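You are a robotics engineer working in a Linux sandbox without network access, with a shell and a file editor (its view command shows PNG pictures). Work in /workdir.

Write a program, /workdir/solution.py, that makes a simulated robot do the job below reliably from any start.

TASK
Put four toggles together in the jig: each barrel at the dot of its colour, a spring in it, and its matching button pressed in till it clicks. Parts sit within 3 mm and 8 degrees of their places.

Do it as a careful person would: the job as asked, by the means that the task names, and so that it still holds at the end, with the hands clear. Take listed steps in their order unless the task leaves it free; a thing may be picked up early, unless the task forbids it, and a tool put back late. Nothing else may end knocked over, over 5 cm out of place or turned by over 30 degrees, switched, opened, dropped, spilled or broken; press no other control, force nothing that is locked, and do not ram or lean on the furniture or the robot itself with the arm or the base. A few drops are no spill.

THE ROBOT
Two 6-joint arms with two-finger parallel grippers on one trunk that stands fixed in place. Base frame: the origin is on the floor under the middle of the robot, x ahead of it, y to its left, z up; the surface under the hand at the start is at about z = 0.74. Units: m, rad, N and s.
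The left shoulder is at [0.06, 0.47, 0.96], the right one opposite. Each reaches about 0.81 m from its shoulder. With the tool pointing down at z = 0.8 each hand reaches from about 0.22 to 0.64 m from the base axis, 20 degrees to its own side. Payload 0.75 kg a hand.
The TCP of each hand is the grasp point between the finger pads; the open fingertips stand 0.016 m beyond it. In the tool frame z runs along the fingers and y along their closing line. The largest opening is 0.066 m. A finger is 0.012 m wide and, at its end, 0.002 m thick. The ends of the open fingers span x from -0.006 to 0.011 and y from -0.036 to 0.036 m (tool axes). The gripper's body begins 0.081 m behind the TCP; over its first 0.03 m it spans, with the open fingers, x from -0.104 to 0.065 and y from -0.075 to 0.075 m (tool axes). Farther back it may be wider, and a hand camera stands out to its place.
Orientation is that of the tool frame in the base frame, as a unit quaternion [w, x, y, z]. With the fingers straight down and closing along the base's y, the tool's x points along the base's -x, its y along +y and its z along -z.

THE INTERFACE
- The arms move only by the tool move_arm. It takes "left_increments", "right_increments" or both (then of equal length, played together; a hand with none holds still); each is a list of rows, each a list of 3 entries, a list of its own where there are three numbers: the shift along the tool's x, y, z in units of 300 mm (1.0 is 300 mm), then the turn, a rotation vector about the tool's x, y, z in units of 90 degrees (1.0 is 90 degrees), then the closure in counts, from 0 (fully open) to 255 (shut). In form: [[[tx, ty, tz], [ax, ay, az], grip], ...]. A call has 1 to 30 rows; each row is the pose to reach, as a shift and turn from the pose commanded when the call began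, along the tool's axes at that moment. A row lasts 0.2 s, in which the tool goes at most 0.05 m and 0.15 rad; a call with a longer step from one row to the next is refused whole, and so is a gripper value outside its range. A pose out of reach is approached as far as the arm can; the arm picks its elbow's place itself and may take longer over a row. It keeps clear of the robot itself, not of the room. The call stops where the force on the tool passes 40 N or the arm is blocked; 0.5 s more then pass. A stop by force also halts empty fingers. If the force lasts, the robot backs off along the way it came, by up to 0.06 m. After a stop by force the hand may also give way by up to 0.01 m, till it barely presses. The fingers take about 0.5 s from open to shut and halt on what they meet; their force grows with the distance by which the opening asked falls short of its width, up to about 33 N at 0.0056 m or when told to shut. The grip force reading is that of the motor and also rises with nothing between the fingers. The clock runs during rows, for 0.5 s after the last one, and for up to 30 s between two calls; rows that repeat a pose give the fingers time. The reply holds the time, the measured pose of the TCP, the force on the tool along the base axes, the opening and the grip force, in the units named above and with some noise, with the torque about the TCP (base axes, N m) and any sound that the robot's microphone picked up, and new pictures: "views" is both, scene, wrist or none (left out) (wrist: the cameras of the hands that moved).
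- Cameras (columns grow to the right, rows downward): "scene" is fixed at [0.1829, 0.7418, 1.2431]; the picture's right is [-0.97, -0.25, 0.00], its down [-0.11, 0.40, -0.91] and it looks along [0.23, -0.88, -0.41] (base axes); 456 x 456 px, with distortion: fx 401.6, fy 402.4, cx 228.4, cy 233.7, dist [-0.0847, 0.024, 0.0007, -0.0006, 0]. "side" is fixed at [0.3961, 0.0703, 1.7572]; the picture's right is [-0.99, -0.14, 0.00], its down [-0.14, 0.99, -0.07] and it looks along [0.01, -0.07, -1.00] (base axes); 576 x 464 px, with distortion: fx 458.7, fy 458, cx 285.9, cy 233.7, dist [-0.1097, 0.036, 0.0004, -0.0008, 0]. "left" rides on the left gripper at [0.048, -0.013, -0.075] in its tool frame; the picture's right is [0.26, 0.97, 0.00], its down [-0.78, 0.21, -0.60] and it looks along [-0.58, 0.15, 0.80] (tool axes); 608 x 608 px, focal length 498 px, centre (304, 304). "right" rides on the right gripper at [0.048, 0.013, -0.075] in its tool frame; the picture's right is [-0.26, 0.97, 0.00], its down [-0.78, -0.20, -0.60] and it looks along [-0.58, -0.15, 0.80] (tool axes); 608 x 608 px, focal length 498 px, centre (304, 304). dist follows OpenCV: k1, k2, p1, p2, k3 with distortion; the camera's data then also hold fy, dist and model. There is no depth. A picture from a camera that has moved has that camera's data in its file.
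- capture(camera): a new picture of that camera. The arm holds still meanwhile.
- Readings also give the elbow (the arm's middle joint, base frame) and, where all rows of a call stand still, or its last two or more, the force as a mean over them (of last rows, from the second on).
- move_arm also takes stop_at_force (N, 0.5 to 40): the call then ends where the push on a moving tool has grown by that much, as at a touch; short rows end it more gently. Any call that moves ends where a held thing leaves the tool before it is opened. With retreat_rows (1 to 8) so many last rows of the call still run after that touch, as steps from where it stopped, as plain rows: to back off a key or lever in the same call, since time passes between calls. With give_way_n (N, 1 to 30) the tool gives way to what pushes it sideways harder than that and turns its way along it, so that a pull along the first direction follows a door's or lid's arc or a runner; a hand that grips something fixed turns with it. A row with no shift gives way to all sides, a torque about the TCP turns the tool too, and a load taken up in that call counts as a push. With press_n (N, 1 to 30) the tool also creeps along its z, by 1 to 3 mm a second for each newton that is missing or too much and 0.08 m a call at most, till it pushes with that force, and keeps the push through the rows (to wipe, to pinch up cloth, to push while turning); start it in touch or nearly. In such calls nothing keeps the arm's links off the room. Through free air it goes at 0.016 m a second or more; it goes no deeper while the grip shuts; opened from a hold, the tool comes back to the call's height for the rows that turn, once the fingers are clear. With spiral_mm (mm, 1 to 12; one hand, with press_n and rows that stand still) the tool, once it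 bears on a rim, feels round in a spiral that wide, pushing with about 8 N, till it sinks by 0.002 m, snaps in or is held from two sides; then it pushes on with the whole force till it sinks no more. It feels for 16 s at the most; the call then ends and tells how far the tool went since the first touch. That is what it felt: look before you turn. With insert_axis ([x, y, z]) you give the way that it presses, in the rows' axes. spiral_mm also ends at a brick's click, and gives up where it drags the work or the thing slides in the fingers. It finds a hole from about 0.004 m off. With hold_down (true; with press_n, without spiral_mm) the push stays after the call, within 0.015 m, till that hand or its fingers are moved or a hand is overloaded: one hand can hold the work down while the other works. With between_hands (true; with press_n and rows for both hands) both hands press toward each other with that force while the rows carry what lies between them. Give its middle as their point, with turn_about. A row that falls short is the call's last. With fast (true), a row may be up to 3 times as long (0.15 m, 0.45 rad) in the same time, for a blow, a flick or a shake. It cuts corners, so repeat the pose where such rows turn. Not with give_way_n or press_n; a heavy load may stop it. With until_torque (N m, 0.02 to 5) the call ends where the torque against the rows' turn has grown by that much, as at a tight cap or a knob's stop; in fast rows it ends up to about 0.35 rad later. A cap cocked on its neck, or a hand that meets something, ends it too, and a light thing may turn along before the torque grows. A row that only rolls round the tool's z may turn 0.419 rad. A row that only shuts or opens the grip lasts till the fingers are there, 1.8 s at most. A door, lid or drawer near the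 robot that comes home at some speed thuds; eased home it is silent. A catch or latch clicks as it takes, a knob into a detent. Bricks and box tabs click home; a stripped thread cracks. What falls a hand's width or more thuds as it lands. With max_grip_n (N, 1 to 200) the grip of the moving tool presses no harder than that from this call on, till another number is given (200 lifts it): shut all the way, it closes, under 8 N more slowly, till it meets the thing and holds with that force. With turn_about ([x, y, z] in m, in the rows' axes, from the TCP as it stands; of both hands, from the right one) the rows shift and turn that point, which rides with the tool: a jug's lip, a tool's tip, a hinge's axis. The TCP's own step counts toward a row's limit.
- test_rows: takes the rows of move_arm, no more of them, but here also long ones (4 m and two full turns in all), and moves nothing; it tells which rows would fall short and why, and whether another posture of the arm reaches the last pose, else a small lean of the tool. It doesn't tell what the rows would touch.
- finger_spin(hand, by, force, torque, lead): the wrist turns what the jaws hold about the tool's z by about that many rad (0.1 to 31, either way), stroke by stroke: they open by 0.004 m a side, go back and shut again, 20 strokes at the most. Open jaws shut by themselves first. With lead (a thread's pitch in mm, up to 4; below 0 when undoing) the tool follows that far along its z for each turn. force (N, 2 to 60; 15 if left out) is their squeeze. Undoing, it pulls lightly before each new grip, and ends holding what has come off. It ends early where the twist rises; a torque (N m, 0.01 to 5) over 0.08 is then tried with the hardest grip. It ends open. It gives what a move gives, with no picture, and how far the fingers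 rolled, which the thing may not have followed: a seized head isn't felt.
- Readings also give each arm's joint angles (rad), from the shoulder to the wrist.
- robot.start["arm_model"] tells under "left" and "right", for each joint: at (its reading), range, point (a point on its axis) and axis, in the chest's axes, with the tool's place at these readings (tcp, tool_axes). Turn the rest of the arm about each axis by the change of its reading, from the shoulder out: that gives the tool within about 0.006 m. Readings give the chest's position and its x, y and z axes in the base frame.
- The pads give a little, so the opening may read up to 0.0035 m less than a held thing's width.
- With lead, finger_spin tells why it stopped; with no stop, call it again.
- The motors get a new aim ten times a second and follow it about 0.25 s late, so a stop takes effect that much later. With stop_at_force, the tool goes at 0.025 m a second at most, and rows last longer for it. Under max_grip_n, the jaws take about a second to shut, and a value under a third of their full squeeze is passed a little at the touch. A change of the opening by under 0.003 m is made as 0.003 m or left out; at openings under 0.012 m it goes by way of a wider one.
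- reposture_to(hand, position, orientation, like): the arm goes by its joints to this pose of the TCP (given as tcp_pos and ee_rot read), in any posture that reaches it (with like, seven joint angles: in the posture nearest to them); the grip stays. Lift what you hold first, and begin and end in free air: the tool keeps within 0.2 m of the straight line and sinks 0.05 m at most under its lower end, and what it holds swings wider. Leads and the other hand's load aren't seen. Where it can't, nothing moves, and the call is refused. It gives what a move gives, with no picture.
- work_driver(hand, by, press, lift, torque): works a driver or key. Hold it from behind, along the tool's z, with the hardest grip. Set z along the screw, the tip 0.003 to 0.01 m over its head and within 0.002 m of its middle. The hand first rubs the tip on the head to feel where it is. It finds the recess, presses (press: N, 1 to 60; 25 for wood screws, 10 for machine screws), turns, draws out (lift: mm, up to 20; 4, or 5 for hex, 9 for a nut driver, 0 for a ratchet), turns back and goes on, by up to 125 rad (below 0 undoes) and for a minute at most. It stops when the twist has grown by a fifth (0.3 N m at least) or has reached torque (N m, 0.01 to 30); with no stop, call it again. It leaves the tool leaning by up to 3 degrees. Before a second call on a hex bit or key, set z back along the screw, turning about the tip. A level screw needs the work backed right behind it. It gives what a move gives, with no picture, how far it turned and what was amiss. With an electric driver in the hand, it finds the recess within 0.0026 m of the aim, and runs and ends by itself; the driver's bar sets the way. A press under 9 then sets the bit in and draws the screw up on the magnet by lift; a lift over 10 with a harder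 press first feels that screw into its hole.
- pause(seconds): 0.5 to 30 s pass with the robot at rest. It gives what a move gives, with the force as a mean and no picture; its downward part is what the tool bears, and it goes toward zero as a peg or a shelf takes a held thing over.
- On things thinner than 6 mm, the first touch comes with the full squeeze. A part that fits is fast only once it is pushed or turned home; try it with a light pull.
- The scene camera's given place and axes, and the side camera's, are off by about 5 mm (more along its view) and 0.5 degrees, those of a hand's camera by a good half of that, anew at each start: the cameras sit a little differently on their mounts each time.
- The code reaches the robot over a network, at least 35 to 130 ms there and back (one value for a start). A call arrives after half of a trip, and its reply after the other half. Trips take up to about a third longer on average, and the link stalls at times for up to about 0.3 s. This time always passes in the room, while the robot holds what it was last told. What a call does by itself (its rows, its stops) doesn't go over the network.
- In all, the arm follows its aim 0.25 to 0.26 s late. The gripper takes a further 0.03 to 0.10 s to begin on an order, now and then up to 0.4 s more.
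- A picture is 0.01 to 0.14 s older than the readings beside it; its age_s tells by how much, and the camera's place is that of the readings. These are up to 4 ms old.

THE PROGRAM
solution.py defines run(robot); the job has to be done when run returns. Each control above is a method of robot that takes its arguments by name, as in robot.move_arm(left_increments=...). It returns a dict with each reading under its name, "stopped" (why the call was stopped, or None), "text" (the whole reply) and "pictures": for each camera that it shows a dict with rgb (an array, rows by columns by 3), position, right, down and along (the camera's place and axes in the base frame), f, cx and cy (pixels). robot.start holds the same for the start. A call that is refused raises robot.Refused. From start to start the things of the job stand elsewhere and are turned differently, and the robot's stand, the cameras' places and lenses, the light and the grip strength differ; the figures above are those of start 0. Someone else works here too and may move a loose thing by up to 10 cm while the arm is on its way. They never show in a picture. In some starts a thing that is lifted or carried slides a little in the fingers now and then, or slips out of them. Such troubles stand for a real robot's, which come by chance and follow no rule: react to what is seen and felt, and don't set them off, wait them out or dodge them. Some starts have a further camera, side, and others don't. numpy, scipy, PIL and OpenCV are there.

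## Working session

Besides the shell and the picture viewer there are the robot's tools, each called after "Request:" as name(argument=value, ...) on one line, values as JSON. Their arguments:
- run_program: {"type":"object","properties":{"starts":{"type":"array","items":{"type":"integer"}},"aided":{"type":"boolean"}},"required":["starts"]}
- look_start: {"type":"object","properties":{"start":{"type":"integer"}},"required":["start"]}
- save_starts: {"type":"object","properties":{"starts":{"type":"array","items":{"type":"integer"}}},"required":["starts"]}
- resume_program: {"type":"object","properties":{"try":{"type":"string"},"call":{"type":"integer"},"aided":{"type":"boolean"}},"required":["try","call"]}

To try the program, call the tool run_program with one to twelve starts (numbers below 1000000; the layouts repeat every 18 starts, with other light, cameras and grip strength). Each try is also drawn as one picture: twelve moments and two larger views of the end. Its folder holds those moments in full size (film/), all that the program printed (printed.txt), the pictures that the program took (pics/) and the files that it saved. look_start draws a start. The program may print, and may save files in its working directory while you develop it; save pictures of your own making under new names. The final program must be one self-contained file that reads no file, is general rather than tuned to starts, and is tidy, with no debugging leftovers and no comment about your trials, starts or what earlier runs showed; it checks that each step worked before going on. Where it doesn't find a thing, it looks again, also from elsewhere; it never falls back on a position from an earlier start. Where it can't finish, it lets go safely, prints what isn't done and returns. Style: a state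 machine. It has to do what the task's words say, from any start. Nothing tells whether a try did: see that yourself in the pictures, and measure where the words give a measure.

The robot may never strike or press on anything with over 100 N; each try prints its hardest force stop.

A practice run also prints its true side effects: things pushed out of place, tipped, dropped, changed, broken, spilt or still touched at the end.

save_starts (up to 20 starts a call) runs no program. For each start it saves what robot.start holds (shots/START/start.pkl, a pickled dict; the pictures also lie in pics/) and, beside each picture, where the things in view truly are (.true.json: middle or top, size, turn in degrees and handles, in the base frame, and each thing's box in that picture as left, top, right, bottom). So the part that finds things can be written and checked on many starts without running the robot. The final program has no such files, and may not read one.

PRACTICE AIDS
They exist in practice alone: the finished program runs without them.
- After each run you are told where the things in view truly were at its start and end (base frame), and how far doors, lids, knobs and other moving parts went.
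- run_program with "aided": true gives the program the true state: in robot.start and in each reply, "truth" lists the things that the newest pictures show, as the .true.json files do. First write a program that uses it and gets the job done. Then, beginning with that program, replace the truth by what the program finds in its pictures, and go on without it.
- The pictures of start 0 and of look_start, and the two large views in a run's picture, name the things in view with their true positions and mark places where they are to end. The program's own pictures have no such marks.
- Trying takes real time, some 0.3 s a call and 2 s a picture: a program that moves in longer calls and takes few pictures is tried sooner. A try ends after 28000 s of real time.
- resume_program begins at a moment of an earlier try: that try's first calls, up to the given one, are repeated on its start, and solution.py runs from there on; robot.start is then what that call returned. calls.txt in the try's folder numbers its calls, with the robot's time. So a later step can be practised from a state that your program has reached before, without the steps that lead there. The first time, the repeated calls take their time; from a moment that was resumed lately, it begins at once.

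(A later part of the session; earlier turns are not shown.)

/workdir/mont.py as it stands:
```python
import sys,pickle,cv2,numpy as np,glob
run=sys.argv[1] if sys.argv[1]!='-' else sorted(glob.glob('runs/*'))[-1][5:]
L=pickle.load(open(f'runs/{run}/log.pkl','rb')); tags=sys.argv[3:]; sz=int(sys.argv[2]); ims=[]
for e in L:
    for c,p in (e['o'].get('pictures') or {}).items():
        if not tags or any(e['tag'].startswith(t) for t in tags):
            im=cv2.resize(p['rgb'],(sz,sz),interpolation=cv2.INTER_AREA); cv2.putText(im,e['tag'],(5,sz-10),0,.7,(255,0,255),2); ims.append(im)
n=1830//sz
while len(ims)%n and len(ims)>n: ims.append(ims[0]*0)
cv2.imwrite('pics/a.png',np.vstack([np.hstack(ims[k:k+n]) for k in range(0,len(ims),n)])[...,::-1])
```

```bash
cd /workdir; python3 mont.py - 365 b_hover b_done s_at s_held s_hover s_done u_; d=$(ls -d runs/* | tail -1); head -c 2600 $d/printed.txt | sed "s/toggle //g"
```

```text
  down [ 2.8 -1.8  4.6]  down [ 1.1 -0.6  1.2]
   sink 0.02 [  0.2   0.7 -20.2] [0.2, -0.1, 1.8] 0.045
grip 255 0.025 33.2
[('yellow barrel', [0.396, 0.177, 0.818], -70.0, 2)]
  down [-0.3 -2.1  2.9]  down [-0.3 -1.4  0.5]  down [-0.1 -0.3 -1.3]
[('yellow barrel', [0.537, 0.016, 0.778], -90.0, 1)]
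   sink 0.006 [ 0.1 -0.2 -5. ] [-1.0, -0.6, 1.8] 0.025
   sink 0.012 [  0.2   0.2 -12.5] [-3.0, 3.8, 1.6] 0.025
   sink 0.016 [  0.7  -0.  -13.6] [-2.6, 3.9, 4.8] 0.025
   sink 0.02 [  1.5  -0.4 -14. ] [-8.6, 9.5, 9.6] 0.025
grip 110 0.038 0.0
[('yellow barrel', [0.539, 0.015, 0.765], -90.0, 0)]
  down [ 1.6 -3.4  3. ]  down [-0.3 -1.   1.9]
   sink 0.02 [ -0.   -0.8 -20. ] [0.8, -1.8, 1.2] 0.0449
grip 255 0.0248 32.8
[('red barrel', [0.5, 0.199, 0.815], -98.0, 2)]
  down [ 3.3 -0.8  3.9]  down [-0.6 -0.4 -1.9]  down [-0.8 -0.6 -1. ]  down [-1.  -0.5  1.4]  down [-1.2 -0.4  0.1]  down [ 0.7 -1.7  2.3]
[('red barrel', [0.539, 0.066, 0.781], -90.0, 0)]
   sink 0.006 [-1.   0.1 -5.2] [1.3, -1.6, 0.3] 0.0248
   sink 0.012 [ -0.8   0.8 -12.4] [-1.9, 3.3, 2.3] 0.0248
   sink 0.016 [ -0.6   1.1 -14. ] [-4.2, 2.9, 3.6] 0.0248
   sink 0.02 [  0.5   0.3 -14.1] [-6.2, 4.2, 8.3] 0.0248
grip 110 0.0378 0.0
[('red barrel', [0.539, 0.068, 0.765], -90.0, 0)]
  down [ 3.7 -1.5  4.6]  down [ 0.3 -0.3  0.9]
   sink 0.012 [  0.2   0.5 -11. ] [-0.8, -0.2, 1.7] 0.0248
grip 255 0.0101 13.6
[('spring', [0.39, 0.064, 0.812], -102.0, 1), ('spring', [0.385, 0.026, 0.753], -101.0, 0), ('spring', [0.378, -0.009, 0.753], -101.0, 0), ('spring', [0.371, -0.044, 0.753], -101.0, 0)]
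  down [ 0.5 -2.8  5.2]  down [-0.4 -1.3 -0.4]  down [-0.2  0.  -0.9]
[('spring', [0.538, 0.015, 0.791], -130.0, 1), ('spring', [0.385, 0.026, 0.753], -101.0, 0), ('spring', [0.378, -0.009, 0.753], -101.0, 0), ('spring', [0.371, -0.044, 0.753], -101.0, 0)]
   sink 0.005 [ 0.1 -0.2 -4.1] [1.6, -1.7, 1.2] 0.0101
   sink 0.01 [ 0.3 -0.3 -9.1] [0.4, -0.4, 2.0] 0.0101
grip 185 0.0181 0.0
[('spring', [0.538, 0.016, 0.759], -147.0, 0), ('spring', [0.385, 0.026, 0.753], -101.0, 0), ('spring', [0.378, -0.009, 0.753], -101.0, 0), ('spring', [0.371, -0.044, 0.753], -101.0, 0)]
  down [ 1.8 -2.6  4.5]  down [0.1 0.3 1.1]
   sink 0.012 [  0.3   0.7 -11.6] [0.2, -0.7, 2.0] 0.0254
grip 255 0.0097 33.2
[('spring', [0.538, 0.016, 0.759], -147.0, 0), ('spring', [0.382, 0.031, 0.81], -106.0, 3), ('spring', [0.377, -0.006, 0.753], -100.0, 0), ('spring', [0.37, -0.042, 0.753], -100.0, 
```

View /workdir/pics/a.png

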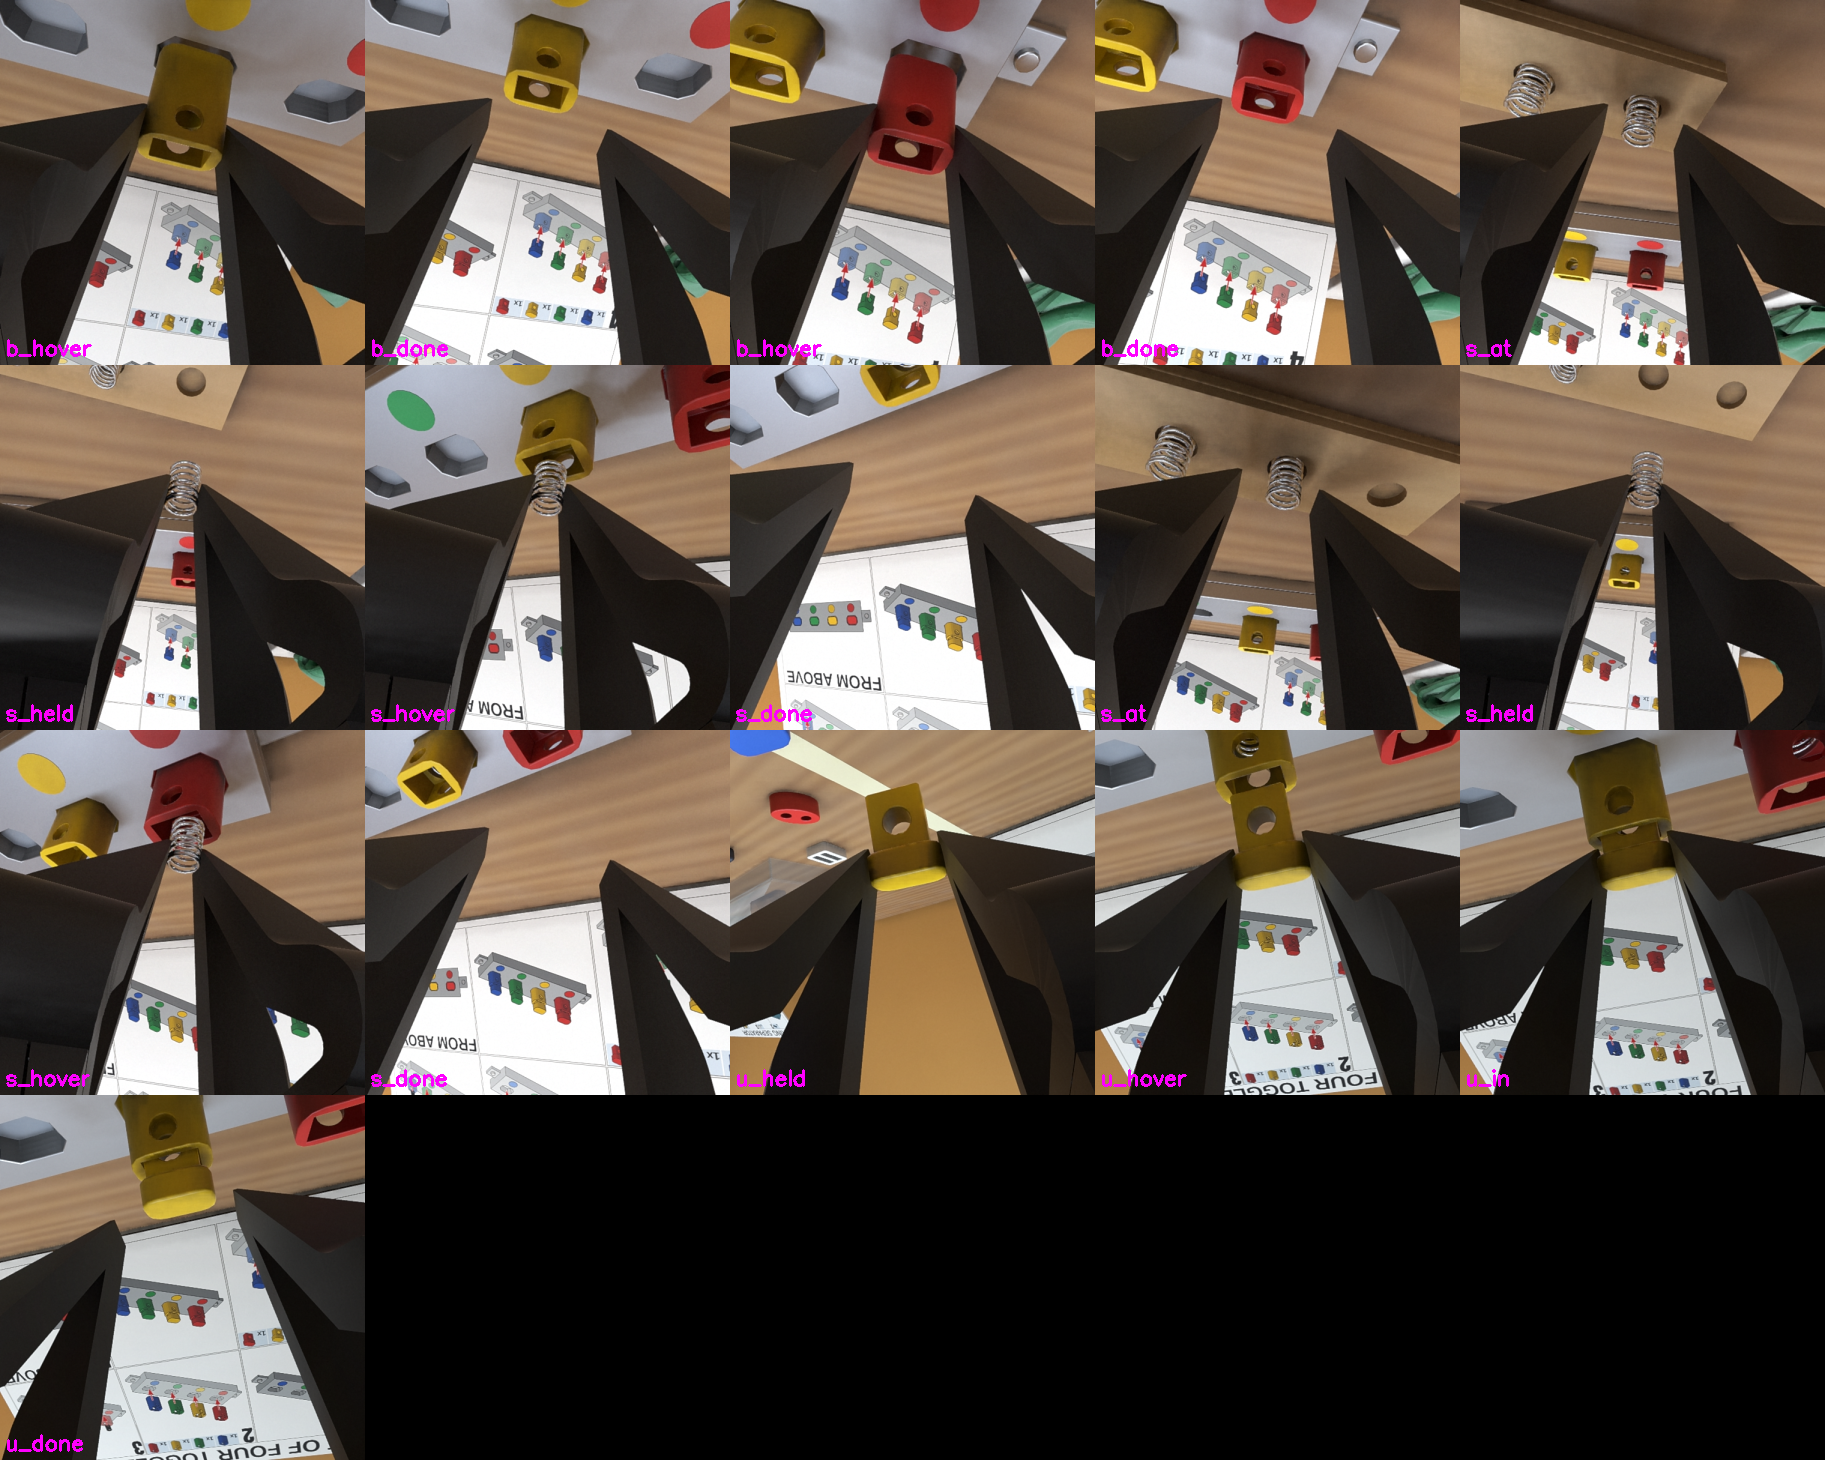

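```bash
cd /workdir && ls && wc -l *.py
```

```text
devlib.py
fingfit.py
jigfit.py
jigposes.pkl
mont.py
pics
runs
shapefit.py
sheet.py
shots
solution.py
start0
t1.py
t10.py
t11.py
t12.py
t13.py
t14.py
t2.py
t3.py
t4.py
t5.py
t6.py
t7.py
t8.py
t9.py
vis.py
  124 devlib.py
   43 fingfit.py
   59 jigfit.py
   10 mont.py
   63 shapefit.py
   13 sheet.py
  154 solution.py
   20 t1.py
   12 t10.py
    7 t11.py
   12 t12.py
    5 t13.py
   27 t14.py
   16 t2.py
    6 t3.py
   11 t4.py
    6 t5.py
   17 t6.py
   38 t7.py
   19 t8.py
   14 t9.py
   68 vis.py
  744 total
```

```bash
cd /workdir && cat devlib.py && cat vis.py
```

```text
import numpy as np, pickle, time
from scipy.spatial.transform import Rotation as Rot
np.set_printoptions(precision=4,suppress=True,linewidth=200)
DOWN=np.array([[-1.,0,0],[0,1,0],[0,0,-1]])
def Rq(q): return Rot.from_quat([q[1],q[2],q[3],q[0]]).as_matrix()
def Rz(d): return Rot.from_euler('z',d,degrees=True).as_matrix()
def Ry(d): return Rot.from_euler('y',d,degrees=True).as_matrix()
def Rx(d): return Rot.from_euler('x',d,degrees=True).as_matrix()
LOG=[]; VERB=0
class Arm:
    def __init__(s,robot,h):
        s.r=robot; s.h=h; s.last=robot.start
        s.cp=np.array(s.last[h+'_tcp_pos']); s.cR=Rq(s.last[h+'_ee_rot']); s.g=0
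    @property
    def p(s): return np.array(s.last[s.h+'_tcp_pos'])
    @property
    def R(s): return Rq(s.last[s.h+'_ee_rot'])
    def go(s,p=None,R=None,g=None,step=0.03,hold=1,tag='',**kw):
        p=s.cp if p is None else np.array(p,float); R=s.cR if R is None else R
        if g is not None: s.g=g
        d=s.cR.T@(p-s.cp); w=Rot.from_matrix(s.cR.T@R).as_rotvec()
        n=int(max(1,np.ceil(np.linalg.norm(d)/step),np.ceil(np.linalg.norm(w)/0.12)))
        n=min(n,30-hold)
        rows=[[list(d*min(1,k/n)/0.3),list(w*min(1,k/n)/(np.pi/2)),int(s.g)] for k in range(1,n+1+hold)]
        o=s.r.move_arm(**{s.h+'_increments':rows},**kw)
        s.last=o; s.cp=p; s.cR=R
        if VERB: print(tag,s.h,'t%.1f'%o['time'],'cmd',p,'err mm',(s.p-p)*1e3,'rot',np.degrees(Rot.from_matrix(s.R@R.T).as_rotvec()).round(2),'F',o[s.h+'_ft_force'],'w',o[s.h+'_gripper_width'],o[s.h+'_gripper_force'],o['stopped'] or '')
        LOG.append(dict(tag=tag,h=s.h,cp=p,cR=R,o=o))
        return o
    def snap(s,tag=''):
        o=s.r.capture(camera=s.h)
        LOG.append(dict(tag=tag,h=s.h,cp=s.cp,cR=s.cR,o=o,last=s.last))
        return o
def dump(): pickle.dump(LOG,open('log.pkl','wb'))
L1=np.hypot(0.0595,0.3); BETA=np.arctan2(0.0595,0.3); L2=0.3; L3=0.2
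SH={'left':np.array([0.06,0.47,0.96]),'right':np.array([0.06,-0.47,0.96])}
SG={'left':np.array([-1,1,1,-1,1,-1.]),'right':np.ones(6)}
def rz(a): c,s=np.cos(a),np.sin(a); return np.array([[c,-s,0],[s,c,0],[0,0,1]])
def ry(a): c,s=np.cos(a),np.sin(a); return np.array([[c,0,s],[0,1,0],[-s,0,c]])
def fk(h,q):
    q=np.asarray(q)*SG[h]; A=rz(q[0])@ry(q[1]); p=SH[h]+A@[0.0595,0,0.3]; A=A@ry(q[2]); p=p+A[:,2]*L2
    A=A@rz(q[3])@ry(q[4])@rz(q[5]); return p+A[:,2]*L3,A
def ik(h,p,R):
    W=np.asarray(p)-R[:,2]*L3-SH[h]; D=np.linalg.norm(W)
    c=(D*D-L1*L1-L2*L2)/(2*L1*L2)
    if c>1: return None
    e=np.arccos(c); f=np.arctan2(W[1],W[0]); up=np.arctan2(np.hypot(W[0],W[1]),W[2])-np.arctan2(L2*np.sin(e),L1+L2*np.cos(e))
    M=(rz(f)@ry(up+e)).T@R
    return np.array([f,up-BETA,e+BETA,np.arctan2(M[1,2],M[0,2]),np.arccos(M[2,2]),np.arctan2(M[2,1],-M[2,0])])*SG[h]
def qread(o,h): return np.delete(np.array(o[h+'_joint angles']),2)
def camlook(h,target,R,dist):
    """TCP position that puts target on the camera's axis at dist"""
    s=-1 if h=='left' else 1
    c=np.array([0.048,0.013*s,-0.075]); a=np.array([-0.58,-0.15*s,0.80]); a/=np.linalg.norm(a)
    return np.asarray(target)-R@(c+a*dist)
def jac(h,q):
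    p,R=fk(h,q); J=np.zeros((6,6))
    for j in range(6):
        p2,R2=fk(h,q+np.eye(6)[j]*1e-6); J[:3,j]=(p2-p)/1e-6; J[3:,j]=Rot.from_matrix(R2@R.T).as_rotvec()/1e-6
    return J
CAL0={'left':(np.radians([-0.9,0.2,-0.1,2.3,-1.7,-1.8]),np.array([-3.7,3,1.2])*1e-3,np.radians([.4,.6,0])),
      'right':(np.radians([0.3,0.2,0,-0.3,-2.5,1.9]),np.array([-5.3,-.3,3.9])*1e-3,np.radians([-.3,.3,0]))}
class JArm:
    def __init__(s,robot,h,off):
        s.r=robot; s.h=h; s.last=robot.start; s.off=off; s.qc=s.q; s.g=0
    @property
    def q(s): return ik(s.h,np.array(s.last[s.h+'_tcp_pos']),Rq(s.last[s.h+'_ee_rot']))
    @property
    def pose(s): return fk(s.h,s.q+s.off)
    def play(s,qs,tag='',g=None,**kw):
        if g is not None: s.g=g
        p0,R0=fk(s.h,s.qc); rows=[]
        for q in qs:
            p,R=fk(s.h,q); rows.append([list(R0.T@(p-p0)/0.3),list(Rot.from_matrix(R0.T@R).as_rotvec()/(np.pi/2)),int(s.g)])
        o=s.r.move_arm(**{s.h+'_increments':rows},**kw); s.last=o; s.qc=np.array(qs[-1])
        extra=[l for l in o['text'].split('\n') if not l.startswith(('time','left_','right_','chest')) and 'allow' not in l]
        if extra or o['stopped']: print(tag,o['time'],extra,o['stopped'])
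        LOG.append(dict(tag=tag,h=s.h,qc=s.qc,q=s.q,o=o,g=s.g)); return o
    def to(s,q,speed=0.06,hold=1,**kw):
        n=int(max(1,np.ceil(np.abs(q-s.qc).max()/speed))); qs=[s.qc+(q-s.qc)*min(1,k/n) for k in range(1,n+1+hold)]
        while len(qs)>30: s.play(qs[:25]); qs=qs[25:]
        return s.play(qs,**kw)
    def go(s,p,R,fix=2,views=None,**kw):
        qt=ik(s.h,p,R)-s.off
        lag=np.array([0,-0.011,0.005,0,-0.004,0]); band=np.array([.002,.014,.007,.003,.003,.003])
        s.to(qt+lag+band*np.sign(qt-s.q),**kw)
        for k in range(fix):
            e=qt-s.q
            s.to(np.where(np.abs(e)>0.002,qt+lag+band*np.sign(e)*(1+0.15*k),s.q+lag),speed=0.01,**kw)
        if views: s.play([s.qc],views=views,tag=kw.get('tag',''))
    def see(s,tag=''):
        o=s.r.capture(camera=s.h); LOG.append(dict(tag=tag,h=s.h,qc=s.qc,q=s.q,o=o,g=s.g,last=s.last)); return o
TIP=np.array([0.003,0,0.0145])
def tcp(pt,R): return np.asarray(pt)-R@TIP
class CArm(JArm):
    @property
    def q(s):
        q=qread(s.last,s.h); p,R=fk(s.h,q); J=jac(s.h,q)[:3]
        return q+J.T@np.linalg.solve(J@J.T+np.eye(3)*0.01,np.array(s.last[s.h+'_tcp_pos'])-p)
    @property
    def tip(s): p,R=s.pose; return p+R@TIP
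    def line(s,p,R,step=0.02,hold=1,**kw):
        p0,R0=fk(s.h,s.qc); w=Rot.from_matrix(R0.T@R).as_rotvec(); n=int(max(1,np.ceil(np.linalg.norm(p-p0)/step),np.ceil(np.linalg.norm(w)/0.12)))
        qs=[ik(s.h,p0+(p-p0)*min(1,k/n),R0@Rot.from_rotvec(w*min(1,k/n)).as_matrix()) for k in range(1,n+1+hold)]
        while len(qs)>30: s.play(qs[:25]); qs=qs[25:]
        return s.play(qs,**kw)
    def cmd(s,pt,R): return fk(s.h,ik(s.h,tcp(pt,R),R)-s.off)
    def mv(s,pt,R,up=0,**kw):
        p,Rc=s.cmd(pt,R); return s.line(p+[0,0,up],Rc,**kw)
    def down(s,pt,R,tol=0.0005,tries=6,h=0.012,**kw):
        s.corr=np.array([0,0,-0.002])
        for k in range(tries):
            s.mv(pt+s.corr,R,up=h+0.008); s.mv(pt+s.corr,R,step=0.005,hold=2)
            e=s.tip-pt; print('  down',(e*1e3).round(1),end='')
            if np.hypot(*e[:2])<tol and abs(e[2])<0.0015: break
            s.corr-=e*0.7
        print()
    def sink(s,pt,R,dz,**kw):
        for z in dz:
            o=s.mv(pt+s.corr-[0,0,z],R,step=0.002,hold=2,**kw); print('   sink',z,((s.tip-pt)*1e3).round(1),o[s.h+'_ft_force'],o[s.h+'_gripper_width'])
    def grip(s,g,n=4,**kw):
        o=s.play([s.qc]*n,g=g,**kw); print('grip',g,o[s.h+'_gripper_width'],o[s.h+'_gripper_force']); return o
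def show(o,name):
    print([(t['name'],t['centre'],t['yaw'],t['tilt']) for t in o['truth'] if name in t['name']])
import numpy as np, cv2, pickle
from scipy.spatial.transform import Rotation as Rot
from scipy.optimize import least_squares
np.set_printoptions(precision=4,suppress=True,linewidth=200)
def rv(w): return cv2.Rodrigues(np.asarray(w,float))[0]
def camof(p):
    R=np.array([p['right'],p['down'],p['along']]).T; u,_,v=np.linalg.svd(R); return u@v,np.array(p['position'],float)
def proj(R,t,P,f=498.,c=303.5):
    Q=(np.asarray(P)-t)@R; return Q[...,:2]/Q[...,2:]*f+c
def back(R,t,uv,z,f=498.,c=303.5):
    uv=np.asarray(uv,float); d=np.concatenate([(uv-c)/f,np.ones(uv.shape[:-1]+(1,))],-1)@R.T
    return t+d*((z-t[2])/d[...,2:])
def rect(rgb,R,t,c,z,w,h,res):
    X,Y=np.meshgrid(c[0]+np.arange(h/2,-h/2,-res),c[1]+np.arange(w/2,-w/2,-res),indexing='ij')
    uv=proj(R,t,np.stack([X,Y,np.full_like(X,z)],-1)).astype('f4')
    return cv2.remap(rgb,uv[...,0],uv[...,1],cv2.INTER_CUBIC)
def polyedges(V,n,closed=True,trim=0.15):
    V=np.asarray(V,float); W=np.roll(V,-1,0)
    if not closed: V,W=V[:-1],W[:-1]
    P=[];T=[]
    n=np.broadcast_to(n,len(V))
    for a,b,k in zip(V,W,n):
        s=(np.linspace(trim,1-trim,k) if k>1 else np.array([.5]))[:,None]; P.append(a+(b-a)*s); T.append(np.tile((b-a)/np.linalg.norm(b-a),(k,1)))
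    return np.vstack(P),np.vstack(T)
def circ(c,r,n):
    a=np.arange(n)*2*np.pi/n; return np.asarray(c)+r*np.c_[np.cos(a),np.sin(a),0*a],np.c_[-np.sin(a),np.cos(a),0*a]
def normals(R,t,P,T):
    uv=proj(R,t,P); d=proj(R,t,P+T*1e-4)-uv; d/=np.linalg.norm(d,axis=1,keepdims=True)+1e-12; return uv,np.c_[d[:,1],-d[:,0]]
def search(img,uv,n,L):
    s=np.arange(-L-1,L+1.01,0.5); tg=np.c_[-n[:,1],n[:,0]]
    pr=0
    for k in (-1.5,0,1.5):
        xy=(uv[:,None]+s[None,:,None]*n[:,None]+k*tg[:,None]).astype('f4')
        pr=pr+cv2.remap(img,xy[...,0],xy[...,1],cv2.INTER_LINEAR)/3
    g=np.linalg.norm(pr[:,2:]-pr[:,:-2],axis=2); s=s[1:-1]
    w=g*np.exp(-0.5*(s/(L*0.9))**2); i=np.clip(w.argmax(1),1,len(s)-2); r=np.arange(len(i))
    a,b,c=g[r,i-1],g[r,i],g[r,i+1]; den=a-2*b+c
    off=np.where(den<-1e-6,0.5*(a-c)/np.minimum(den,-1e-6),0).clip(-1,1)
    ok=(uv>L+2).all(1)&(uv<605-L).all(1)
    return s[i]+off*0.5,b*ok
def prep(rgb): return cv2.GaussianBlur(rgb.astype('f4'),(0,0),0.8)
def fingers(rgb):
    m=(cv2.GaussianBlur(rgb,(0,0),1.5).max(2)<62).astype('u1'); n,l,st,_=cv2.connectedComponentsWithStats(m)
    m=np.isin(l,[i for i in range(1,n) if st[i,4]>8000]).astype('u1'); return cv2.dilate(m,np.ones((11,11),'u1'))
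def at(m,uv): q=np.clip(uv.round().astype(int),0,607); return m[q[:,1],q[:,0]]
def draw(rgb,uv,col=(255,0,255),k=2):
    for p in uv:
        if np.abs(p).max()<2000: cv2.circle(rgb,(int(round(((p[0]+.5)*k-.5)*8)),int(round(((p[1]+.5)*k-.5)*8))),8,col,-1,cv2.LINE_AA,3)
def pics(run):
    for e in pickle.load(open(f'runs/{run}/log.pkl','rb')):
        for c,p in e['o'].get('pictures',{}).items():
            if c in('left','right'): yield e,c,p
def gn(f,x,scale=None,iters=4,eps=1e-6,nprior=0):
    x=np.array(x,float)
    for _ in range(iters):
        r=f(x); J=np.array([(f(x+e)-r)/eps for e in np.eye(len(x))*eps]).T
        w=np.ones(len(r)) if scale is None else 1/(1+(r/scale)**2)
        if nprior: w[-nprior:]=1
        H=J.T@(J*w[:,None]); x=x-np.linalg.solve(H+1e-9*np.eye(len(x)),J.T@(w*r))
    return x,f(x),H
def mount0(h):
    s=-1 if h=='left' else 1
    a=np.array([-0.5772,-0.1528*s,0.8022]); a/=np.linalg.norm(a); r=np.cross(a,[0,0,1.]); r/=np.linalg.norm(r); r*=np.sign(r[1])
    return np.c_[r,np.cross(a,r),a],np.array([0.048,0.013*s,-0.075])
def truecam(p,h,cal):
    from devlib import fk,ik
    R,t=camof(p); M,c=mount0(h); Rt=R@M.T; q=ik(h,t-Rt@c,Rt); pt,Rt=fk(h,q+cal[0])
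    return Rt@rv(cal[2])@M,pt+Rt@(c+cal[1]),pt,Rt
```

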